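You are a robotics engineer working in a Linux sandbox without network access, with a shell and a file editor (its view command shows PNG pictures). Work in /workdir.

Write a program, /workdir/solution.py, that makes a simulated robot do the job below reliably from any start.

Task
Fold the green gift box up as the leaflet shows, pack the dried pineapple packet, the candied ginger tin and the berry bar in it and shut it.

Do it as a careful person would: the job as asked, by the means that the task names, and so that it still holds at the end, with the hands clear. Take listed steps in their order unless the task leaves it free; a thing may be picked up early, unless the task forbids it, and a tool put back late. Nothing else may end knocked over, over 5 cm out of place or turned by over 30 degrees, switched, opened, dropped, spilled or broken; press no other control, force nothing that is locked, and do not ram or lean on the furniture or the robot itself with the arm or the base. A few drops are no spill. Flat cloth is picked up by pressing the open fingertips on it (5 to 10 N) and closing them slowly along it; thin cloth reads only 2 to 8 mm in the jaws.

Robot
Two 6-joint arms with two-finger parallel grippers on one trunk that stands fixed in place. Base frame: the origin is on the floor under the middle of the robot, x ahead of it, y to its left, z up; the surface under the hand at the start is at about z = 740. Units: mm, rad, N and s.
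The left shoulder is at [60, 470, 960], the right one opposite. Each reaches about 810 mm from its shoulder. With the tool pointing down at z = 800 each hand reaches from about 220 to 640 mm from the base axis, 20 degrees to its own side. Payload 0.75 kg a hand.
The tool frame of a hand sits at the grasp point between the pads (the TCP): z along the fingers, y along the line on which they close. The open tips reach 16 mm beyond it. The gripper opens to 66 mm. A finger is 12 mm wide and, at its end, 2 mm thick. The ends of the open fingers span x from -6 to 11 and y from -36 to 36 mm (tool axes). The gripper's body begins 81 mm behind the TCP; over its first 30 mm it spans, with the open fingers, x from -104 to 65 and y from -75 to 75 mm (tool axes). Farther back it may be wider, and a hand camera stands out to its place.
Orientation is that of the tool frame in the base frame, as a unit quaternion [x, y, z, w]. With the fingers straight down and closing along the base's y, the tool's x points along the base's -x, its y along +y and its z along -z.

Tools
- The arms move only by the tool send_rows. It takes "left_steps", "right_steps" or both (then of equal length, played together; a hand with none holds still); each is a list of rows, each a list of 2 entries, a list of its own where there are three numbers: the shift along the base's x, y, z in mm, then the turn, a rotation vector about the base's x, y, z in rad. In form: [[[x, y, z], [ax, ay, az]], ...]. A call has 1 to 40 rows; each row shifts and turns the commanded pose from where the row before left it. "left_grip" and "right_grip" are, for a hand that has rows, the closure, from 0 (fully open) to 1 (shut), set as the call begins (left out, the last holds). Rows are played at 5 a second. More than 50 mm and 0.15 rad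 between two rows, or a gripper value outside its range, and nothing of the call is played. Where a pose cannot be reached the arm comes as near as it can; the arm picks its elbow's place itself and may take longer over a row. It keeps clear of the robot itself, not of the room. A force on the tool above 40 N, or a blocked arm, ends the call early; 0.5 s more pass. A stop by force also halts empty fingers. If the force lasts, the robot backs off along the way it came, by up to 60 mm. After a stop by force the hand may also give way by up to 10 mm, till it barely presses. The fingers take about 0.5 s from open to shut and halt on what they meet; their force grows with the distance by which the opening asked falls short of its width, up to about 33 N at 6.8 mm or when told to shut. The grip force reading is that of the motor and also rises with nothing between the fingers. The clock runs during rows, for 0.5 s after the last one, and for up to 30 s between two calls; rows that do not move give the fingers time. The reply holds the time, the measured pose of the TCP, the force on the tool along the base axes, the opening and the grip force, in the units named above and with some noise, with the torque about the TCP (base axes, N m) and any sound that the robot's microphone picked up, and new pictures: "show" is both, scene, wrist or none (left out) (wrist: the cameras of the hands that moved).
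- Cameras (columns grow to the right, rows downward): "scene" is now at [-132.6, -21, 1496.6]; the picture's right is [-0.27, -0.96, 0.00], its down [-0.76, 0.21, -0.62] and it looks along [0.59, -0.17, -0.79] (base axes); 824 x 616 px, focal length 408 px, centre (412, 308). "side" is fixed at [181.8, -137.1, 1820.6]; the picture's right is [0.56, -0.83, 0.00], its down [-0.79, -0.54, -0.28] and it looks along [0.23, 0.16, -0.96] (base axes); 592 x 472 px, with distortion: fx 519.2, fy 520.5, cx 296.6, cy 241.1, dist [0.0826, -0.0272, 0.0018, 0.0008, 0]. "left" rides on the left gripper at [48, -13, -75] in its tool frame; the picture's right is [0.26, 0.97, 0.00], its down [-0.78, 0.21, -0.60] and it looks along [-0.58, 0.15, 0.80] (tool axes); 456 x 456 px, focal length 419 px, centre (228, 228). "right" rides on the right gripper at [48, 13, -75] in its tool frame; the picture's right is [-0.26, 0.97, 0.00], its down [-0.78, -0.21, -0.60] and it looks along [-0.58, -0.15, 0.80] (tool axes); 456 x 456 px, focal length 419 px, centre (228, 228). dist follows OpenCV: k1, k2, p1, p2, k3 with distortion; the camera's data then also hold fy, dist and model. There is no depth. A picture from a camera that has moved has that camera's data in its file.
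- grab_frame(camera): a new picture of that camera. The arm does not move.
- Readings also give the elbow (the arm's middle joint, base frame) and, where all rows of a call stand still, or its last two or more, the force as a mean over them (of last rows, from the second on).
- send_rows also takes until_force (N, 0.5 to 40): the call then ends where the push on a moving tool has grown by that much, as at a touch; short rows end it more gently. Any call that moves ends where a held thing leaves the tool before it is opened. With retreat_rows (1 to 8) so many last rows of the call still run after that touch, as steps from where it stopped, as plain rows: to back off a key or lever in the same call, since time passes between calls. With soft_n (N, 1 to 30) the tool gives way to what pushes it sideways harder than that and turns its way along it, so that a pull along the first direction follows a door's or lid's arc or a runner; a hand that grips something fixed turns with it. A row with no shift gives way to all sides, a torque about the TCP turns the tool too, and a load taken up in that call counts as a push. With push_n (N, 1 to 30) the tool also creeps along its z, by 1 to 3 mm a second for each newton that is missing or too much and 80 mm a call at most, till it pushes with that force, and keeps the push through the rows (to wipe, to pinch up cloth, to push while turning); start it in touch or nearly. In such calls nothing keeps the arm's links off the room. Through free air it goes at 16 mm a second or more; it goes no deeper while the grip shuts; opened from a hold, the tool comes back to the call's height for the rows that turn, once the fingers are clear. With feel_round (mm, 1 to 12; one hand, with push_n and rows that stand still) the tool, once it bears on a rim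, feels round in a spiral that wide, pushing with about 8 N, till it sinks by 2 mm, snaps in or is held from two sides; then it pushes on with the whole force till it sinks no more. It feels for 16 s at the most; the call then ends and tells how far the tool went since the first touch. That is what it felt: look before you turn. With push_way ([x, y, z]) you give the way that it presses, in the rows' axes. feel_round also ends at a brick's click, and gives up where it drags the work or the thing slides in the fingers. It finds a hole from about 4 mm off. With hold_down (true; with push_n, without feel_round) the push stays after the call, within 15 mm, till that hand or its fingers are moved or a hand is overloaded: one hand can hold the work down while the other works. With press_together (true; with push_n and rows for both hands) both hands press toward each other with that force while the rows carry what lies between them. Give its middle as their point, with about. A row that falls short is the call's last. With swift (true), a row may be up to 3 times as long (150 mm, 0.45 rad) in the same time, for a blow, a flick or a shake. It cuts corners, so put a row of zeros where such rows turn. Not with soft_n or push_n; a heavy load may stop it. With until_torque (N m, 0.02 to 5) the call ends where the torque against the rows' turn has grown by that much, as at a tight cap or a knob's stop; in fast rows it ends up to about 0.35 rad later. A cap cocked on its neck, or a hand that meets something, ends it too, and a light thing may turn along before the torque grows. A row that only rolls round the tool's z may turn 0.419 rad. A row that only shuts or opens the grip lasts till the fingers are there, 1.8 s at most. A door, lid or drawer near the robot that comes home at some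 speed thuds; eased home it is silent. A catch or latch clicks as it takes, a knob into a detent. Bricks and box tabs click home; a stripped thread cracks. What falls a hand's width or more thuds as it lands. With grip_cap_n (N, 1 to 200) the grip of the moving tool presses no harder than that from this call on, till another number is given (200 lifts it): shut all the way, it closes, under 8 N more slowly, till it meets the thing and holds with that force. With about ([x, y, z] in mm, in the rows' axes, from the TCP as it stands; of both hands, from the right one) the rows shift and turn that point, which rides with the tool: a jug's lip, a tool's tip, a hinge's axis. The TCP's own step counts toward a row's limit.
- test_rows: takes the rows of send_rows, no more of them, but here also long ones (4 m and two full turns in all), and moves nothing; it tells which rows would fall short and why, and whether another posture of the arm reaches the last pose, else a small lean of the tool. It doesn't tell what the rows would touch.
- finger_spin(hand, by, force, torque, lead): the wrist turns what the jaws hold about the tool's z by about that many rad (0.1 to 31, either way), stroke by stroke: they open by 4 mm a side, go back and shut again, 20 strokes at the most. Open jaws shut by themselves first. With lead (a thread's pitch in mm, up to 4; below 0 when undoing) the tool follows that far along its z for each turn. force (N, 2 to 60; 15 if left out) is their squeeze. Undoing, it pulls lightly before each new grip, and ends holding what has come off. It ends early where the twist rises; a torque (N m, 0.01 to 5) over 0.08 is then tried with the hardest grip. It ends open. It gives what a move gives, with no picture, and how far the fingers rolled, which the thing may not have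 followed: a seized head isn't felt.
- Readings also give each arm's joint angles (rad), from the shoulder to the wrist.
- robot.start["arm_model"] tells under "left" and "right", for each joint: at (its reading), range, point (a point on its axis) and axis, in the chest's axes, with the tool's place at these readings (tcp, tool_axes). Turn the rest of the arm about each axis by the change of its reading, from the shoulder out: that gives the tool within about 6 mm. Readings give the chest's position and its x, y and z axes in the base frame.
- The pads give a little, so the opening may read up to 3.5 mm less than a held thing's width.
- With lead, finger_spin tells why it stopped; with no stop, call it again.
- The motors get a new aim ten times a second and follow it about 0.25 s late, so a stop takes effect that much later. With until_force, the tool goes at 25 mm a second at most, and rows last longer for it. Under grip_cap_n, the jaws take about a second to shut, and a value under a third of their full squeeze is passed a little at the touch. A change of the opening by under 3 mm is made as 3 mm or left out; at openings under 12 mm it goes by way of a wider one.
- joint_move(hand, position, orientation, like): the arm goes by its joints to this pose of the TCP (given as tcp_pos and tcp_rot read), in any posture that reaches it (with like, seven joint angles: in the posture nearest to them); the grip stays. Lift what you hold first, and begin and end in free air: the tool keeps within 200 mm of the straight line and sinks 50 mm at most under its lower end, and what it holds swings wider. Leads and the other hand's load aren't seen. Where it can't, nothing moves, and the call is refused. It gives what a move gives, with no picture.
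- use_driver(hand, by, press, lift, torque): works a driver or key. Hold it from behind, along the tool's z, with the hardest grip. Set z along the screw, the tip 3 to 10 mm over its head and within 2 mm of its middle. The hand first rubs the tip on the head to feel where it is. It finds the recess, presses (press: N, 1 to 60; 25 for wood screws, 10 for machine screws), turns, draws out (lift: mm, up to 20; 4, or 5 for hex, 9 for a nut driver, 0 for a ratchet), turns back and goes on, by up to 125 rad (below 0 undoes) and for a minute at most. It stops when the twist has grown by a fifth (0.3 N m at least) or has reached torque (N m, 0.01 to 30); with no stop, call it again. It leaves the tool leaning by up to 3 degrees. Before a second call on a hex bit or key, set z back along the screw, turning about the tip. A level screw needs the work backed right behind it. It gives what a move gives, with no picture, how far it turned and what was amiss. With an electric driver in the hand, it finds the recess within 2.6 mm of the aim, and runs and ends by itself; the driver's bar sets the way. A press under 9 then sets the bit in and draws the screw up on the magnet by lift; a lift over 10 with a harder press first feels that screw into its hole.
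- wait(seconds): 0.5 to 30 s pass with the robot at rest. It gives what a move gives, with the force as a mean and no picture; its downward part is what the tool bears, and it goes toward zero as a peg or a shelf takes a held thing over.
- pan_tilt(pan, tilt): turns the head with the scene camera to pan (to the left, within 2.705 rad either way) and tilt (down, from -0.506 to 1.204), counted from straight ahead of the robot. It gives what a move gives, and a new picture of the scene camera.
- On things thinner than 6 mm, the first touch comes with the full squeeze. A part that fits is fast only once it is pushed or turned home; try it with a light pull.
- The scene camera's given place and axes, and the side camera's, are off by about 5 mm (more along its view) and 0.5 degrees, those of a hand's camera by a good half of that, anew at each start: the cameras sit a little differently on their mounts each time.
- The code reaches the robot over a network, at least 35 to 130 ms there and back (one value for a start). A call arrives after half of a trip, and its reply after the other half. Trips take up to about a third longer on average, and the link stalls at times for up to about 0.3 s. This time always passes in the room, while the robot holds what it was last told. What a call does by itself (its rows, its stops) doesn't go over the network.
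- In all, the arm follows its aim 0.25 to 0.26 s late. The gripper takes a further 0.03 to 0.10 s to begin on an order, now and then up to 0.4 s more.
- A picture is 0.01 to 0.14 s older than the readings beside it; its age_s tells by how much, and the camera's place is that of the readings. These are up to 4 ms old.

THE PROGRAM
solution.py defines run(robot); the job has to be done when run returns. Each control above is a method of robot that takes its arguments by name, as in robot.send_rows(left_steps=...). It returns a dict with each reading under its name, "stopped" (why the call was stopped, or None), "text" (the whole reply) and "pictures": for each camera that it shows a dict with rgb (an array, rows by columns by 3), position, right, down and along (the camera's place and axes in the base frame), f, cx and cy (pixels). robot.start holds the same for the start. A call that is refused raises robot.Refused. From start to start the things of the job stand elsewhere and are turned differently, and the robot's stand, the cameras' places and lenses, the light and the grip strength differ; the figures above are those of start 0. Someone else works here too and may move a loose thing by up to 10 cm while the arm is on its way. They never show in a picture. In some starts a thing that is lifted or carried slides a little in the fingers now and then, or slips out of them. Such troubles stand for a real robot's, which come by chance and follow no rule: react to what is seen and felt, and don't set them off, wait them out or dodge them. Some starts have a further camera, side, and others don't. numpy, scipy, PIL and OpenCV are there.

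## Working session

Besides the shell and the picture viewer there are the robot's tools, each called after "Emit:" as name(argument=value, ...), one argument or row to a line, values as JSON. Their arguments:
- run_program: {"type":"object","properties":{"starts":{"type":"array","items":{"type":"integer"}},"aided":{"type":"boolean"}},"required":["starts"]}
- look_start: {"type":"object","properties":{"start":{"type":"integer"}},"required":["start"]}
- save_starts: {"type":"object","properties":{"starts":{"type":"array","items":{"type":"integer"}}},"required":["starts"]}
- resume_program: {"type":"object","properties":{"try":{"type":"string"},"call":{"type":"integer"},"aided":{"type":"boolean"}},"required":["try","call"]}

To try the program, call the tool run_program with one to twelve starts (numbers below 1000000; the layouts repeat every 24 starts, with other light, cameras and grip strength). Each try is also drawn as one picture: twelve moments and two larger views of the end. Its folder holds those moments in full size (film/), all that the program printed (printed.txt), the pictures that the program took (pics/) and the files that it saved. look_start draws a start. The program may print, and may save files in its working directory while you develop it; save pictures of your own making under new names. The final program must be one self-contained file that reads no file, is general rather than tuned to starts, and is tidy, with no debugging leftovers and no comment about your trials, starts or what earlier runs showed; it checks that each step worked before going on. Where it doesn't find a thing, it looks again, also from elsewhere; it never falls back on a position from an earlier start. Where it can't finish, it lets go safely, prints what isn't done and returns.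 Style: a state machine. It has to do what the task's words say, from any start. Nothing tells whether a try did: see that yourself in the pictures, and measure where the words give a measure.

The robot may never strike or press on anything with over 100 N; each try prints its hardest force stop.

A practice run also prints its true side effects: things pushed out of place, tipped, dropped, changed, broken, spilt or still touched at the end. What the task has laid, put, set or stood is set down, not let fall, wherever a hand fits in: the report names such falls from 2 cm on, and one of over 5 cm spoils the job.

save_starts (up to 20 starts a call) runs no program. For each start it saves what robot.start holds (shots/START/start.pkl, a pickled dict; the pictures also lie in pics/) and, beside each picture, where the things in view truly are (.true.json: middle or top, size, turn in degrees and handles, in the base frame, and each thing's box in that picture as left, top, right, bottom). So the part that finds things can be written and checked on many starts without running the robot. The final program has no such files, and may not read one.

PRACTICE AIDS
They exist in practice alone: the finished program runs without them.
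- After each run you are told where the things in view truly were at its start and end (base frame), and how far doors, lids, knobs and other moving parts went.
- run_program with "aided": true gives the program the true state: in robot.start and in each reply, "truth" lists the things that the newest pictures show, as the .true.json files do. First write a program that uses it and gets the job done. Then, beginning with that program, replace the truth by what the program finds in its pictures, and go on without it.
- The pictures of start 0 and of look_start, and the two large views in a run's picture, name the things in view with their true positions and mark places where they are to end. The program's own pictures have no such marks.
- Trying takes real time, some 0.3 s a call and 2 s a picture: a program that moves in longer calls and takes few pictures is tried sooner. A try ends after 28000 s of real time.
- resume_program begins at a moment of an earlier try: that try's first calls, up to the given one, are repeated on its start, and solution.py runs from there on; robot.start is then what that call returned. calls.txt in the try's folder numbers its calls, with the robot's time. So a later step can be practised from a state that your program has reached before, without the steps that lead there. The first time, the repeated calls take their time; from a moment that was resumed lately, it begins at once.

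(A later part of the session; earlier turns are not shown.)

```bash
cd /workdir && cat src/43_touch.py src/44_goods.py src/46_align.py
```

```text
# ---------------------------------------------------------------- touching the card

SLIDING_FRICTION = 0.3


def unloaded(poses):
    return [(tip, R, ZERO) for tip, R in poses]


def backed(pose, length):
    """The pose drawn back along the fingers."""
    return pose[0] - pose[1][:, 2] * length, pose[1]


class Toucher(Observer):
    """Holds down, drags and pinches."""

    def swept(self, name, poses, gap):
        """Points on a hand on its way through the poses."""
        goals = self.joints(name, poses)
        if goals is None:
            raise Failed(f"the {name} arm cannot follow a stroke to {np.round(poses[-1][0])}")
        return np.vstack([self.arms[name].surface(q, gap) for q in goals[::1 + len(goals) // 6] + goals[-1:]])

    def pressing_poses(self, name, paths, points, hands=np.zeros((0, 3))):
        """Poses in which the shut fingertips follow one of the paths, as steep and as far from everything as can be."""
        arm, best = self.arms[name], (-99, None)
        for rank, path in enumerate(paths):
            home = np.arctan2(*(SHOULDER[name] - path[0])[1::-1]) / DEG
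            for elevation, aside, roll in itertools.product((82, 70, 60, 51, 43), range(-75, 76, 15), (0, 90, -90)):
                cost = 0.25 * (90 - elevation) + 0.03 * abs(aside) + 3 * rank
                if 50 - cost < best[0]:
                    continue
                R = Box((0, 0, 0)).tool(home + aside, elevation, roll)
                poses = [(point + UP * tip_drop(R, 0), R) for point in path]
                goals = self.joints(name, [(poses[0][0] + 22 * UP, R)] + poses + [(poses[-1][0] + 22 * UP, R)])
                if goals is None:
                    continue
                room = 25
                for q in goals[1:-1][::1 + len(path) // 4] + goals[-2:-1]:
                    room = min(room, *arm.clearance(q, 0, points), min(arm.clearance(q, 0, hands)) - 14,
                               arm.headroom(q), (q[2] - 0.5) * 120, (q[4] - 0.15) * 120, (2.9 - abs(q[5])) * 60)
                if room > 4 and 2 * room - cost > best[0]:
                    best = 2 * room - cost, poses
        return best[1]

    def press_on(self, name, pose, force):
        tip, R = pose
        self.reach(name, tip + 22 * UP, R, 0)
        self.confirm_box()
        self.stroke(name, [(tip + UP * height, R, -UP * force * share)
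                           for height, share in ((12, 0), (5, 0), (2, 0), (0, 0), (0, 0.3), (0, 0.6), (0, 1))])

    def hold_down(self, name, spots, force, shapes, hands):
        """Press the card on the table at one of the spots, clear of the shapes it takes and of the other hand's way."""
        points = np.vstack([shape.raised() for shape in shapes[::1 + len(shapes) // 10] + shapes[-1:]] + [self.things()])
        poses = self.pressing_poses(name, [[self.box.point(x, y, CARD / 2)] for x, y in spots], points, hands)
        if poses is None:
            raise Failed(f"the {name} hand finds no room to hold the card down")
        self.press_on(name, poses[0], force)

    def lift_off(self, name, height=22):
        """End a push and raise the fingertips."""
        tip, R = self.now(name)
        sideways = self.arms[name].load * (1, 1, 0)
        self.stroke(name, [(tip, R, sideways), (tip + UP * height / 2, R, sideways), (tip + UP * height, R, ZERO)])

    def drag(self, poses, force):
        """Press with one or both hands and take what is under the fingertips along their poses."""
        goals, loads = {}, {}
        for name, own in poses.items():
            self.press_on(name, own[0], force)
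            ways = np.gradient([tip for tip, _ in own], axis=0)
            ways /= np.linalg.norm(ways, axis=1, keepdims=True) + 0.2
            goals[name], loads[name] = self.joints(name, own), list(force * (SLIDING_FRICTION * ways - UP))
        self.play(goals, loads=loads, rest=2)
        for name in poses:
            trace("drag", name, self.arms[name].tip() - self.now(name)[0], self.arms[name].force)
        for name, own in poses.items():
            tip, R = np.r_[self.arms[name].tip()[:2], own[-1][0][2]], own[-1][1]
            self.stroke(name, [(tip, R, -UP * force), (tip, R, ZERO), (tip + 10 * UP, R, ZERO), (tip + 22 * UP, R, ZERO)])

    def take(self, name, pose, approach, thickness=CARD, gap=24):
        """Come along the fingers to the pose and shut the jaws on the card there."""
        self.reach(name, *backed(pose, approach), gap)
        self.confirm_box()
        self.slide(name, pose[0], step=8)
        self.settle(name)
        self.grip(name, 0)
        trace("  take", name, self.arms[name].gap)
        if not max(0.35, thickness - 3.5) < self.arms[name].gap < thickness + 3:
            raise Failed(f"the {name} jaws missed the card")

    def leave(self, name, back=34, gap=22):
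        """Open the jaws and draw them back."""
        self.stroke(name, unloaded([self.now(name)]))
        self.grip(name, gap)
        self.slide(name, backed(self.now(name), back)[0])

    def best_pinch(self, name, panel, pinches, shapes, hands=np.zeros((0, 3))):
        """The pinch with which a hand follows a panel through the shapes with the most room."""
        arm, things, best = self.arms[name], self.things(), (0, None)
        for pinch in pinches:
            poses = [shape.pinch(panel, *pinch) for shape in shapes]
            goals = self.joints(name, [backed(poses[0], 30)] + poses + [backed(poses[-1], 34)])
            if goals is None:
                continue
            room = 40
            for q, shape in list(zip(goals, shapes[:1] + shapes + shapes[-1:]))[::2]:
                room = min(room, min(arm.clearance(q, 10, hands)) - 12, min(arm.clearance(q, 10, things)),
                           arm.clearance(q, 10, shape.surface())[0], arm.headroom(q) + 10,
                           (q[2] - 0.5) * 100, (q[4] - 0.2) * 150)
            if room > best[0]:
                best = room, pinch
        trace("  pinch", name, panel, best)
        if best[1] is None:
            raise Failed(f"the {name} hand finds no way to take the {panel}")
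        return best[1]

    def follow(self, name, panel, pinch, shapes, load=ZERO):
        """Take a pinched panel through the shapes."""
        self.stroke(name, [(*shape.pinch(panel, *pinch), load) for shape in shapes])
        self.box = shapes[-1]

    def dwell(self, seconds=5):
        """Give a crease time to set."""
        self.note(self.robot.wait(seconds=seconds))


# ---------------------------------------------------------------- picking and placing the goods

GRIP_HEIGHT = {PACKET: 16.0, TIN: 15.0, BAR: 11.0}  # of the finger ends over the bottom of what they hold
GENTLE_GRIP = 5


def grasps_of(name):
    """Poses (tip, axes) of the jaws on one of the goods, in its own frame; the most upright first."""
    turns = range(0, 360, 15) if name == TIN else (90, 270)
    return [(UP * GRIP_HEIGHT[name], rz(turn * DEG) @ ry(lean * DEG) @ DOWN)
            for lean in (0, 12, -12, 24, -24, 35, -35) for turn in turns]


def on_good(grasp, place, base=TABLE):
    """A grasp's pose in the base frame when the thing lies at the place."""
    return np.r_[place[:2], base] + rz(place[2]) @ grasp[0], rz(place[2]) @ grasp[1]


def way_in(pose, height):
    """Poses that come down on a grasp from a height: slanted as the fingers are, but no more than the reach allows."""
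    tip, R = pose
    return [(tip + unit(UP - R[:, 2]) * h, R) for h in np.linspace(height, 0, 2 + int(height / 14))]


class Packer(Toucher):
    """Moves the goods about with the left hand."""

    def grasp_room(self, pose, gap, points, height=40):
        """How far the hand stays from the points on its way down to a grasp; negative where it cannot get there."""
        arm, goals = self.arms[LEFT], self.joints(LEFT, way_in(pose, height))
        if goals is None or goals[0][2] < 0.56:
            return -1
        body, fingers = np.min([arm.clearance(q, gap, points) for q in (goals[0], goals[-1])], axis=0)
        return min(body - 6, fingers, arm.headroom(goals[-1]) - 6)

    def free_grasps(self, name, place, margin=4):
        points = self.obstacles(LEFT, without=name)
        points = points[points[:, 2] > TABLE + 4]
        return [grasp for grasp in grasps_of(name) if self.grasp_room(on_good(grasp, place), SIZE[name][0] + 18, points) > margin]

    def pick(self, name, grasp):
        """Take one of the goods off the table and lift it a little."""
        arm, place, gap = self.arms[LEFT], self.goods[name], SIZE[name][0] + 18
        down = way_in(on_good(grasp, place), 40)
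        self.unsure.add(name)
        self.reach(LEFT, *down[0], gap)
        self.settle(LEFT, 1.5)
        score, seen = find_good(self.hand_view(LEFT), name, place, 20)
        if score < 0.4 or np.linalg.norm(seen[:2] - place[:2]) > 6:
            raise Failed(f"the {name} is not where it was")
        self.stroke(LEFT, unloaded(down))
        self.settle(LEFT, 1.5)
        self.grip(LEFT, 0, rest=8, grip_cap_n=GENTLE_GRIP)
        p, R = arm.pose()
        arm.carried, self.in_hand = (good_surface(name, place) - p) @ R, (name, grasp, self.goods.pop(name))
        self.check_held(name)
        self.stroke(LEFT, unloaded(down[::-1]))
        self.check_held(name)

    def check_held(self, name):
        if abs(self.arms[LEFT].gap - SIZE[name][0] + 1) > 5:
            raise Failed(f"the {name} is not in the jaws")

    def let_go(self, place, gap):
        """Open the jaws on what they carry, which is then about at the place."""
        self.goods[self.in_hand[0]] = place
        self.arms[LEFT].carried = self.in_hand = None
        self.grip(LEFT, gap, grip_cap_n=200)

    def set_down(self, name, grasp, place):
        down = way_in(on_good(grasp, place), 40)
        self.check_held(name)
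        self.reach(LEFT, *down[0])
        self.check_held(name)
        self.settle(LEFT, 1.5)
        self.stroke(LEFT, unloaded(down) + [(*down[-1], -1.5 * UP)])
        self.let_go(place, SIZE[name][0] + 14)
        self.stroke(LEFT, unloaded(down[::-1]))

    def put_back(self):
        """Return what is being carried to where it lay, or else lower it on the spot. If it is gone, note where."""
        name, grasp, place = self.in_hand
        with contextlib.suppress(Failed):
            self.set_down(name, grasp, place)
        if self.in_hand:
            tip = self.arms[LEFT].tip()
            with contextlib.suppress(Failed):
                self.check_held(name)
                self.slide(LEFT, np.r_[tip[:2], TABLE + GRIP_HEIGHT[name]], until_force=6)
            self.let_go(np.r_[tip[:2], place[2]], SIZE[name][0] + 8)

    def table_room(self, name, places):
        """How far one of the goods would lie, at each of the places, from the other things and the table's edge."""
        rims = np.array([to_table(along_polygon(SHAPE[name], 12)[0], place) for place in places])
        room = np.minimum(self.bench.room(rims), rims[..., 0] - self.bench.near_edge + 4)
        for other, place in self.goods.items():
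            if other != name:
                room = np.minimum(room, outside(SHAPE[other], to_local(rims, place)))
        return rims, room.min(1)

    def find_parking(self, name, grasps, keep_clear):
        """A grasp and a place for one of the goods, away from the points on the table that have to stay clear."""
        points = self.obstacles(LEFT, without=name)
        places = np.array(list(itertools.product(range(236, 660, 10), range(0, 380, 10), np.arange(0, 360, 30) * DEG)))
        places = places[(self.bench.room(places) > 22) & (keep_clear.query(places[:, :2])[0] > 24)]
        if not len(places):
            return None
        rims, room = self.table_room(name, places)
        room = np.minimum(room + 4, keep_clear.query(rims)[0].min(1))
        cost = 0.04 * np.maximum(np.linalg.norm(places[:, :2] - SHOULDER[LEFT][:2], axis=1), 480) - np.minimum(room, 30)
        for spare in (12, 5):
            for place in places[[k for k in np.argsort(cost) if room[k] > spare][:1000]]:
                for grasp in grasps[:6]:
                    if self.grasp_room(on_good(grasp, place), SIZE[name][0] + 18, points) > 0.7 * spare:
                        return grasp, place
        return None

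    def draw_nearer(self, name):
        """Drag one of the goods with a fingertip to where the jaws can take it."""
        place = self.goods[name]
        card = cKDTree(self.box.surface()[:, :2])
        for overlap, length, heading in itertools.product((0, 1), (35, 60, 90, 130), range(60, 301, 20)):
            places = place + np.outer(np.linspace(0, length, 2 + length // 8), np.r_[rz(heading * DEG)[:2, 0], 0])
            rims, room = self.table_room(name, places)
            room = room if overlap else np.minimum(room, card.query(rims)[0].min(1) - 3)
            if room.min() < min(room[0] - 2, 10) or len(self.free_grasps(name, places[-1], 10)) < 2:
                continue
            behind = rz(heading * DEG)[:2, 0] * 0.35 * SIZE[name][2]  # so that it does not tip over
            path = [np.r_[place[:2] - behind, TABLE + SIZE[name][2]] for place in places]
            poses = self.pressing_poses(LEFT, [path], self.obstacles(LEFT, without=name))
            if poses is not None:
                self.unsure.add(name)
                self.drag({LEFT: poses}, 4.5)
                self.goods[name] = places[-1]
                return
        raise Failed(f"the {name} is out of reach")


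# ---------------------------------------------------------------- bringing the blank to the work place

MIDDLE = vec(0, 50)  # of the flat blank, in the box's frame
BLANK_POINTS = Box((0, 0, 0)).surface()[:, :2]
FACING = -90 * DEG   # the yaw at which the box's front faces the robot


def with_middle(x, y, yaw):
    """The place at which the blank has its middle at (x, y)."""
    return np.r_[vec(x, y) - rz(yaw)[:2, :2] @ MIDDLE, yaw]


def between(a, b):
    """Places from one to another, each given as the blank's middle and its yaw."""
    count = 2 + int(max(np.linalg.norm((b - a)[:2]) / 9, abs(b - a)[2] / 0.06))
    return [with_middle(*(a + (b - a) * t)) for t in np.linspace(0, 1, count)]


class Aligner(Packer):
    """Clears the work place and drags the flat blank there."""

    def stage(self, name):
        """Where the box is to stand for a stage of the work, so that both arms reach it."""
        shift = np.mean([arm.error[6:8] for arm in self.arms.values()], axis=0)
        if name == "flat":
            return np.r_[max(390 + shift[0], self.bench.near_edge + 92), -85 + shift[1], FACING]
        if name == "walls":
            for y in range(-20, -46, -5):
                place = np.r_[shift + (378, y), FACING]
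                if self.bench.room(to_table(rectangle(378, -46, 46), place)).min() > 25:
                    break
            return place
        return np.r_[shift + (392, 10), -150 * DEG] if name == "fill" else np.r_[shift + (368, 38), FACING]

    def route(self):
        """Legs, each a list of places, on which the blank meets the fewest things on its way to the work place."""
        goal = self.stage("flat")
        start = np.r_[to_table(MIDDLE, self.box.place), self.box.place[2]]
        end = np.r_[to_table(MIDDLE, goal), start[2] + wrap(goal[2] - start[2])]
        best = np.inf, None
        for x, y in [start[:2], end[:2]] + list(itertools.product(range(385, 480, 15), range(-200, -70, 20))):
            first, second = vec(x, y, start[2]), vec(x, y, end[2])
            for keys in ([start, first, end], [start, first, second, end]) if y > -215 else []:
                legs = [between(a, b) for a, b in zip(keys, keys[1:]) if abs((b - a) / (6, 6, 2 * DEG)).max() > 1]
                legs = legs or [between(start, end)]
                rims = np.array([to_table(RIM[::24], place) for leg in legs for place in leg])
                room = np.minimum(self.bench.room(rims), rims[..., 0] - 170).min(1)
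                cost = 1.5 * np.maximum(20 - room, 0).sum() + 40 * len(legs) + 2 * len(rims)
                for name, place in self.goods.items():
                    cost += 12 * np.clip(22 - outside(SHAPE[name], to_local(rims, place)).min(), 0, 22)
                cost += 0.4 * max(0, y + 130) * min(1, abs(end[2] - start[2])) * bool(self.in_the_way(legs[-1][-1:]))
                if cost < best[0]:
                    best = cost, legs
        return best[1]

    def keep_clear(self, places):
        """The table's points that the blank passes over, and those that the half-folded box will need."""
        upright = Box(self.stage("walls"), {"front": 90, "back": 85, "lid": -85})
        low = upright.surface()
        low = [low[low[:, 2] < TABLE + 30, :2], Box(self.stage("fill")).surface(["floor"])[:, :2]]
        return cKDTree(np.vstack(low + [to_table(BLANK_POINTS, place) for place in places[::2] + places[-1:]]))

    def in_the_way(self, places):
        clear = self.keep_clear(places)
        return [name for name, place in self.goods.items() if clear.query(good_surface(name, place)[:, :2])[0].min() < 7]

    def make_room(self, names, places):
        """Put one of the goods that lie in the way aside."""
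        clear = self.keep_clear(places)
        for name in sorted(names, key=lambda name: not self.free_grasps(name, self.goods[name])):
            grasps = self.free_grasps(name, self.see_good(name))
            if not grasps:
                return self.draw_nearer(name)
            found = self.find_parking(name, grasps, clear)
            if found:
                trace("park", name, self.goods[name], found[1])
                self.pick(name, found[0])
                return self.set_down(name, *found)
        raise Failed("there is no room to put the goods aside")

    def drag_blank(self, leg):
        """Drag the blank along as much of a leg as the hands can follow; only both hands can turn it."""
        turning = abs(leg[-1][2] - leg[0][2]) > 1.5 * DEG
        core = BLANK_POINTS[(RIM_TREE.query(BLANK_POINTS)[0] > 16) & (self.box.surface()[:, 2] < TABLE + 4)]
        for count in sorted({min(len(leg), n) for n in (20 if turning else 30, 13, 8, 4)}, reverse=True):
            places, poses, hands = leg[:count], {}, np.zeros((0, 3))
            tracks = np.array([to_table(core, place) for place in places])
            points = np.vstack([self.things()] + [self.box.moved(place).raised() for place in places[::3]])
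            offset = to_local(tracks[count // 2], np.r_[to_table(MIDDLE, places[count // 2]), 0])
            for name in HANDS if turning else [RIGHT]:
                paths = []
                for wish in ((-20, 135), (-50, 100)) if name == LEFT else ((0, -110 * turning), (-50, -70)):
                    distance = np.linalg.norm(offset - wish, axis=1) + 1000 * (tracks[..., 0].min(0) < self.bench.near_edge + 15)
                    paths.append([np.r_[point, TABLE + CARD] for point in tracks[:, np.argmin(distance)]])
                poses[name] = self.pressing_poses(name, paths, points, hands)
                if poses[name] is None:
                    break
                hands = self.swept(name, poses[name], 0)
            else:
                self.drag(poses, 10)
                self.box = self.box.moved(places[-1])
                return self.park(*poses)
        raise Failed("the hands cannot drag the flat box")
```

```bash
cd /workdir && cat src/47_fold.py src/48_pack.py
```

```text
# ---------------------------------------------------------------- folding the tray

WING = "right wing"
WING_PINCH = (114, 138, (-1, 0), 23, 1)


class Folder(Aligner):
    """The steps that turn the flat blank into an open tray."""

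    def hold_lid(self, shapes, hands):
        self.hold_down(LEFT, [(-45, 150), (-55, 125), (-60, 80)], 14, shapes, hands)

    def scoop_wing(self, push=8.0, gap=30):
        """Lift the lid's wing off the table: one finger presses against its edge and takes it up by friction."""
        box, R = self.box.bent({WING: 0}), self.box.tool(0, 86, 90)
        inward = box.way(-1, 0)
        beside = R[:, 1] * np.sign(R[:, 1] @ inward) * gap / 2
        edge = box.point(119.2, 160, 0, WING)
        tip = np.r_[(edge + beside)[:2], TABLE + tip_drop(R, gap)]
        start = tip - 5 * inward
        self.hold_lid([self.box], self.swept(RIGHT, [(start, R), (start + box.way(-40, 0, 45), R)], gap))
        self.reach(RIGHT, start + 22 * UP, R, gap)
        self.slide(RIGHT, start + 3 * UP)
        self.settle(RIGHT, 1.5)
        self.stroke(RIGHT, [(start, R, -UP * force) for force in (0, 2, 4)])
        tip[2] = self.arms[RIGHT].tip()[2]
        self.stroke(RIGHT, [(tip, R, inward * push * t - (4 + 3 * t) * UP) for t in np.linspace(0, 1, 5)], rest=2)
        steps = [(tip, R, inward * push - force * UP) for force in (5, 3, 1.5)]
        for angle in range(0, 58, 3):
            shape = box.bent({WING: angle})
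            load = inward * np.interp(angle, (21, 57), (push, 3)) + min(angle / 15, 1) * shape.way(0, 0, 1, WING)
            steps.append((shape.point(119.2, 160, 0, WING) + tip - edge, R, load))
        self.stroke(RIGHT, steps)
        self.stroke(RIGHT, unloaded([(steps[-1][0] + 5 * UP, R), (steps[-1][0] + 22 * UP - 15 * inward, R)]))
        self.lift_off(LEFT)
        self.box = box.bent({WING: 30})

    def sweep(self, panel, x, y, R, face, upto, hold, gap=0):
        """Fold a flap that already stands off the table, pushing its free edge (x, y) with the side of the fingers.

        At the angle face the flap lies along that side; from there on the fingertips push behind it."""
        def pose(angle, off=0.0):
            flap = self.box.bent({panel: max(angle, face)})
            edge = self.box.bent({panel: angle}).point(x, y, 0, panel)
            tip = edge - flap.way(*(12 * vec(*PANELS[panel][2])), 2.5 + off, panel)
            return np.r_[tip[:2], max(tip[2], TABLE + 3.5 + tip_drop(R, gap))], R

        def push(angle):
            return np.interp(angle, (upto - 20, upto), (2, 4)) * self.box.bent({panel: max(angle, face - 30)}).way(0, 0, 1, panel)

        first = self.box.angles[panel]
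        angles = np.linspace(first, upto, 2 + int(abs(upto - first) / 9))
        hold(self.box.bending({panel: upto}), self.swept(RIGHT, [pose(angle) for angle in angles], gap))
        self.reach(RIGHT, *pose(first, 7), gap)
        self.stroke(RIGHT, [(*pose(first), ZERO)] + [(*pose(angle), push(angle)) for angle in angles])
        self.dwell()
        self.stroke(RIGHT, unloaded([pose(angle, 3) for angle in np.linspace(upto, upto / 2, 7)[1:]] + [pose(upto / 2, 14)]))
        self.lift_off(LEFT)
        self.box = self.box.bent({panel: 0.57 * upto})

    def raise_wing(self):
        self.sweep(WING, 119.2, 160, self.box.tool(0, 60, 90), 84, 112, self.hold_lid)

    def crease_front(self):
        """Hold the front wall down and lift all the rest by the wing, so that the wall stands off the table afterwards."""
        start = self.box.bent({"front": 0}, "front")
        up = start.bending({"front": 56, "lid": -39}, step=4)
        self.hold_down(LEFT, [(-25, -80), (-50, -80), (-50, -70)], 10, up,
                       self.swept(RIGHT, [shape.pinch(WING, *WING_PINCH) for shape in up], 10))
        self.take(RIGHT, self.box.pinch(WING, *WING_PINCH), 36)
        self.follow(RIGHT, WING, WING_PINCH, up, 1.5 * UP)
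        self.dwell(3)
        self.lift_off(LEFT, 12)
        self.slide(LEFT, self.now(LEFT)[0] + start.way(-20, -50, 50))
        self.follow(RIGHT, WING, WING_PINCH, up[-1].bending({"front": 0, "lid": 0, "back": 21}, step=4))
        self.leave(RIGHT, 40)
        self.box = self.box.bent({"front": 30, "back": 0})

    def raise_back(self):
        """Fold the back wall in by the wing; the lid bends back and stays level, out of the way.

        The jaws can start the lid's crease only through a nearly flat wing, so they turn it flat on the way."""
        keys = (35, -4, 50), (70, -8, 15), (100, -50, 15), (122, -97, 35), (157, -146, 50)
        up = self.box.bending(*[{"back": back, "lid": lid, WING: wing} for back, lid, wing in keys
                                if back > self.box.angles["back"] and lid < self.box.angles["lid"]])
        down = up[-1].bending({"back": 110, "lid": -103}, {"back": 92, "lid": -86, WING: 108}, step=9)
        self.hold_down(LEFT, [(-25, -10), (-50, -20), (-65, -25)], 14, up,
                       self.swept(RIGHT, [shape.pinch(WING, *WING_PINCH) for shape in up], 10))
        self.take(RIGHT, self.box.pinch(WING, *WING_PINCH), 36)
        self.stroke(RIGHT, [(*shape.pinch(WING, *WING_PINCH), np.interp(shape.angles["back"], (0, 150), (1, 3))
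                             * shape.way(0, 0, 1, "back")) for shape in up[1:]])
        self.dwell(12)
        self.follow(RIGHT, WING, WING_PINCH, down)
        self.leave(RIGHT, 40)
        self.lift_off(LEFT)
        self.box = self.box.bent({"back": 73, "lid": -78, WING: 58})

    def raise_front(self):
        """Fold the front wall in with both open fingers, the hand leaning toward the robot as far as there is room."""
        arm, behind = self.arms[RIGHT], self.box.point(0, -101, -12, "front")
        for elevation in (65, 72, 80, 88):
            q = arm.solve(*at_tip(behind, self.box.tool(-90, elevation)))
            if q is not None and arm.headroom(q) > 8:
                break
        self.sweep("front", 0, -101, self.box.tool(-90, elevation), 162 - elevation, 155, lambda shapes, hands:
                   self.hold_down(LEFT, [(-55, 24), (-75, 24), (-110, 20), (-160, 20)], 13, shapes, hands), 62)

    def shift_by_front(self):
        """Slide the box by its front wall to where both hands can work on its sides."""
        shapes = self.box.sliding(self.stage("walls"))
        pinch = self.best_pinch(RIGHT, "front", [(x, -101, (a, 1), 16, flip) for x in (35, 55) for a in (0, -0.25)
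                                                 for flip in (1, -1)], shapes)
        self.take(RIGHT, self.box.pinch("front", *pinch), 28)
        self.follow(RIGHT, "front", pinch, shapes)
        self.settle(RIGHT)
        self.leave(RIGHT)

    def fold_ear(self, name, wall):
        """Pinch an ear from above and twist it round its crease, well past square."""
        panel, g, end = f"{name} {wall} ear", SIGN[name], 1 if wall == "back" else -1
        upright = self.box.bent({wall: 90})
        inward = upright.bending({panel: 152})
        back = inward[-1].bending({panel: 94}, step=9)
        pinch = self.best_pinch(name, panel, [(118 * g, 90 * end, (-a * g, -end), 12, flip)
                                              for a in (0.17, 0.05) for flip in (1, -1)], inward + back)
        self.hold_down(OTHER[name], [(-160 * g, 0), (-115 * g, 0)], 10, [self.box],
                       self.swept(name, [shape.pinch(panel, *pinch) for shape in inward], 24))
        self.take(name, self.box.pinch(panel, *pinch), 28)
        angle = self.box.angles[wall]
        self.follow(name, panel, pinch, inward, -UP)
        self.dwell()
        self.follow(name, panel, pinch, back, -UP)
        self.leave(name)
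        self.lift_off(OTHER[name])
        self.box = self.box.bent({wall: angle, panel: 90})

    def crease_side(self, name):
        """Roll the box over on its side wall, so that the wall stands off the table afterwards."""
        g, outer = SIGN[name], name + " outer"
        up = self.box.bent({outer: 0}, outer).bending({outer: 50}, step=6)
        down = up[::-1] + up[0].bending({"front": 93}, step=2)
        pinch = self.best_pinch(name, "front", [(x * g, -101, (a * g, 1), 20, flip) for x in (35, 50) for a in (0.27, 0.1)
                                                for flip in (1, -1)], up + down)
        self.take(name, self.box.pinch("front", *pinch), 32)
        self.follow(name, "front", pinch, up, -2 * UP)
        self.dwell(3)
        self.follow(name, "front", pinch, down, -2 * UP)
        self.leave(name)
        self.box = self.box.bent({outer: 24})

    def astride(self, name, x, z, lean, gap):
        """Pose of jaws across a side wall, the inner finger's end at (x, z), the hand leaning outward."""
        g = SIGN[name]
        R = rot(self.box.way(1, 0) * np.interp(lean, (7, 25), (20, 4)) * DEG) @ self.box.tool(90 - 90 * g, 90 - lean, 90 * g)
        return self.box.point(g * x, 0, z) + R[:, 1] * np.sign(R[:, 1] @ self.box.way(g, 0)) * gap / 2, R

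    def roll_wall(self, name, gap=32):
        """Push a side wall up and roll its inner wall over the ears, ending astride of both."""
        g, outer, top, inner = SIGN[name], name + " outer", name + " top", name + " inner"
        first, rolled = self.box.angles[outer], self.box.angles[top] + self.box.angles[inner] > 45

        def behind(angle, off=0):
            """A flat wall is pushed by the inner finger at its far end; a rolled one by the outer finger, lower down."""
            if rolled:
                lean = np.interp(angle, (50, 90), (45, 25))
                x, z = vec(87.5 + off, 0) + rz(angle * DEG)[:2, 0] * 40 + 44 * vec(-np.cos(lean * DEG), np.sin(lean * DEG))
                return self.astride(name, x, z, lean, 44)
            z = max(20, 104 * np.sin(angle * DEG) - np.interp(angle, (20, 90), (12, 27)))
            return self.astride(name, 85.2 + 104 * np.cos(angle * DEG) + off, z, np.interp(angle, (20, 90), (32, 25)), gap)

        self.reach(name, *behind(first, 32 if rolled else 8), 44 if rolled else gap)
        self.stroke(name, unloaded([behind(first, 8)])
                    + [(*behind(angle), self.box.way(-1.5 * g, 0)) for angle in np.linspace(first, 90, 10)])
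        steps = []
        for shape in self.box.bent({outer: 90, top: 0, inner: 0}).bending({top: 45, inner: 45}, step=8)[-1 if rolled else 1:]:
            x, _, z = self.box.local(shape.point(g * 162, 0, -1, inner))
            steps.append((*self.astride(name, abs(x) - 4 * rolled, z, 25, gap), 3 * shape.way(0, 0, 1, inner)))
        self.stroke(name, steps, gap)
        self.stroke(name, [(*self.astride(name, 59 - 3 * t, 52 - 24 * t, 25 - 18 * t, gap), -3 * UP) for t in np.linspace(0, 1, 6)])
        self.box = self.box.bent({outer: 90, top: 80, inner: 70})

    def squeeze_wall(self, name, steps):
        """Narrow the jaws on a rolled wall by steps (gap, height, lean), the outer finger staying where it is."""
        for gap, z, lean in steps:
            for _ in range(3):
                try:
                    self.stroke(name, [(*self.astride(name, 86.5 - gap, z, lean, gap), -2 * UP)], gap, rest=2)
                    break
                except Stopped:
                    continue

    def lock_wall(self, name, lean):
        """Wipe the inner wall down between the jaws, harder each time, until its tabs click into the floor."""
        clicks = self.clicks
        for squeeze, push in ((12, 15), (17, 20), (22, 25)):
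            self.grip(name, 0, rest=6, grip_cap_n=squeeze)
            self.stroke(name, [(*self.astride(name, 79.5, z, lean, 7), -push * share * UP)
                               for z, share in ((22, 0.4), (21, 0.85), (18, 1), (15, 1), (13, 1))], rest=3)
            self.stroke(name, unloaded([(self.arms[name].tip(), self.now(name)[1])]))
            if self.clicks > clicks:
                return
            self.grip(name, 13, grip_cap_n=200)
            self.stroke(name, unloaded([self.astride(name, 74.5, z, lean, 13) for z in (18, 25)]))

    def fold_side(self, name):
        """Fold a side wall over its ears until it hangs inside; the other hand steadies the box."""
        other, g = OTHER[name], SIGN[name]
        first, ear = self.box.angles[other + " outer"] < 60, other + " back ear"

        def lean_back(*angles):
            self.follow(other, ear, pinch, [self.box.bent({"back": angle, ear: 90}) for angle in angles], -4 * UP)

        if first:
            pinch = self.best_pinch(other, ear, [(-108 * g, 96, (slant * g, -1), 16, -g) for slant in (-0.15, 0, 0.12)],
                                    [self.box.bent({"back": angle}) for angle in (self.box.angles["back"], 91)])
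            self.take(other, self.box.pinch(ear, *pinch), 28)
            lean_back(81, 81)
        else:
            self.hold_wall(other, 20, 0)
        self.roll_wall(name)
        if first:
            self.squeeze_wall(name, ((25, 24, 4), (18, 23, 3), (12, 23, 3), (8, 23, 3)))
            lean_back(86, 91, 91)
        else:
            self.leave(other, 50)
            self.park(other)
            self.squeeze_wall(name, ((25, 22, 0), (18, 20, -6), (12, 20, -6), (8, 21, -6), (8, 22, 0)))
        self.lock_wall(name, 3 * first)
        self.grip(name, 24, grip_cap_n=200)
        self.slide(name, backed(self.now(name), 55)[0])
        if first:
            self.leave(other, 50)
        self.box = self.box.bent({name + " top": 88, name + " inner": 92})

    def press_side(self, name):
        """Press on a folded side wall until its tabs click into the floor."""
        g = SIGN[name]
        R = rot(self.box.way(1, 0) * 10 * DEG) @ self.box.tool(90 - 90 * g, 90, 0)
        tip = self.box.point(g * 82, 0, 51.5)
        self.reach(name, tip + 15 * UP, R, 0)
        self.confirm_box()
        self.settle(name)
        self.stroke(name, [(tip, R, -UP * force) for force in (0, 4, 8, 12, 14)], rest=3)
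        self.lift_off(name)

    def on_wall(self, box, name, lean, y):
        g = SIGN[name]
        return box.point(g * 82.6, y, 31), rot(box.way(1, 0) * lean * DEG) @ box.tool(90 - 90 * g, 90, 90 * g)

    def hold_wall(self, name, lean, y):
        """Pinch a finished side wall from above, the hand leaning toward the robot."""
        pose = self.on_wall(self.box, name, lean, y)
        self.take(name, pose, 38, 6.5)
        self.stroke(name, [(*pose, -4 * UP)])

    def shift_by_wall(self, stage):
        """Slide the finished tray by a side wall to the place for a stage."""
        shapes = self.box.sliding(self.stage(stage))
        for part in (shapes, shapes[:1 + len(shapes) // 2], shapes[:4]):
            for name, lean in itertools.product((RIGHT, LEFT), (15, 0, 30, -15)):
                poses = [self.on_wall(shape, name, lean, -5) for shape in part]
                if self.joints(name, [backed(poses[0], 38)] + poses + [backed(poses[-1], 45)]):
                    self.hold_wall(name, lean, -5)
                    self.stroke(name, unloaded(poses))
                    self.box = part[-1]
                    self.settle(name)
                    return self.leave(name, 45)
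        raise Failed("the box is out of reach")


# ---------------------------------------------------------------- packing

# Where each of the goods is set down in the box, and the azimuth along which the jaws close there.
SLOTS = {PACKET: (-41, 2, 0), TIN: (47, 2, 90), BAR: (-5, 2, 0)}
PLAY = 5  # by which the jaws open in the box


class Filler(Folder):
    """Puts the goods into the open tray."""

    def way_into_box(self, name, grasp, place):
        """Poses that lower one of the goods into the box. Behind the bar a finger shoves the packet aside."""
        tip, R = on_good(grasp, self.in_box(place), TABLE + CARD)
        aside = self.box.way(6 * (name == BAR), 0)
        return [(tip + UP * height + aside * min(1, height / 10), R) for height in (68, 54, 40, 28, 18, 10, 5, 0)]

    def find_slot(self, name, grasps):
        """The first of the grasps with which one of the goods can be set down in its slot, and its place there."""
        x, y, closing = SLOTS[name]
        arm, card, things = self.arms[LEFT], self.box.raised(), self.things(name)
        for grasp, turn in itertools.product(grasps, (0, 180)):
            place = vec(x, y, (closing + turn) * DEG - np.arctan2(grasp[1][1, 1], grasp[1][0, 1]))
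            goals = self.joints(LEFT, self.way_into_box(name, grasp, place))
            if goals is not None and abs(goals[0][5]) < 2.8:
                body, fingers = arm.clearance(goals[-1], SIZE[name][0] + PLAY, np.vstack([card, things]))
                if min(body, arm.headroom(goals[-1])) > 6 and fingers > -1:
                    return grasp, place
        return None

    def pack(self, name):
        found = self.find_slot(name, self.free_grasps(name, self.see_good(name)))
        if found is None:
            return self.draw_nearer(name)
        self.pick(name, found[0])
        down = self.way_into_box(name, *found)
        self.reach(LEFT, *down[0])
        self.check_held(name)
        self.confirm_box()
        self.settle(LEFT)
        self.stroke(LEFT, unloaded(down[:4]))
        self.settle(LEFT)
        self.stroke(LEFT, unloaded(down[4:]) + [(*down[-1], -1.5 * UP)])
        self.let_go(self.in_box(found[1]), self.arms[LEFT].gap + PLAY + 1)
        self.slide(LEFT, down[-1][0] + 60 * UP, step=12)

    def see_packed(self):
        """Look into the box from above and note which of the goods lie in it, and where."""
        self.park(RIGHT)
        view = self.view_from_above(LEFT, self.box.place)
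        for name in SIZE:
            if name in self.packed or name in self.unsure:
                score, place = find_good(view, name, self.box.place, 75, TABLE + CARD)
                local = np.r_[to_local(place[:2], self.box.place), place[2] - self.box.place[2]]
                trace("  packed", name, score, local[:2], round(local[2] / DEG))
                if score > GOOD_SCORE - 0.1 and (abs(to_table(SHAPE[name], local)) < (84, 55)).all():
                    self.packed[name] = local
                    self.goods.pop(name, None)
                    self.unsure.discard(name)
                elif self.packed.pop(name, None) is not None:
                    self.unsure.add(name)

    def misplaced(self):
        """A packed one of the goods that lies where the lid's flaps have to go, or in the slot of another."""
        for name, place in self.packed.items():
            rim = to_table(along_polygon(SHAPE[name], 6)[0], place)
            if abs(rim[:, 0]).max() > 74.5 or rim[:, 1].min() < -46 or any(
                    outside(SHAPE[other], rim - SLOTS[other][:2]).min() < 1 for other in SIZE if other not in self.packed):
                return name
        return None

    def nudge(self, name):
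        """Move one of the goods to its slot with a fingertip on its top, while the other hand holds the box."""
        start, end = self.packed[name][:2], vec(*SLOTS[name][:2])
        behind = unit(end - start) * 0.25 * SIZE[name][2]
        path = [self.box.point(*(start + (end - start) * t - behind), CARD / 2 + SIZE[name][2]) for t in np.linspace(0, 1, 6)]
        self.hold_wall(RIGHT, 45, -20)
        poses = self.pressing_poses(LEFT, [path], self.box.raised(), self.arms[RIGHT].surface())
        if poses is None:
            raise Failed(f"no finger gets at the {name} in the box")
        self.unsure.add(name)
        self.drag({LEFT: poses}, 4.5)
        self.leave(RIGHT, 45)
```

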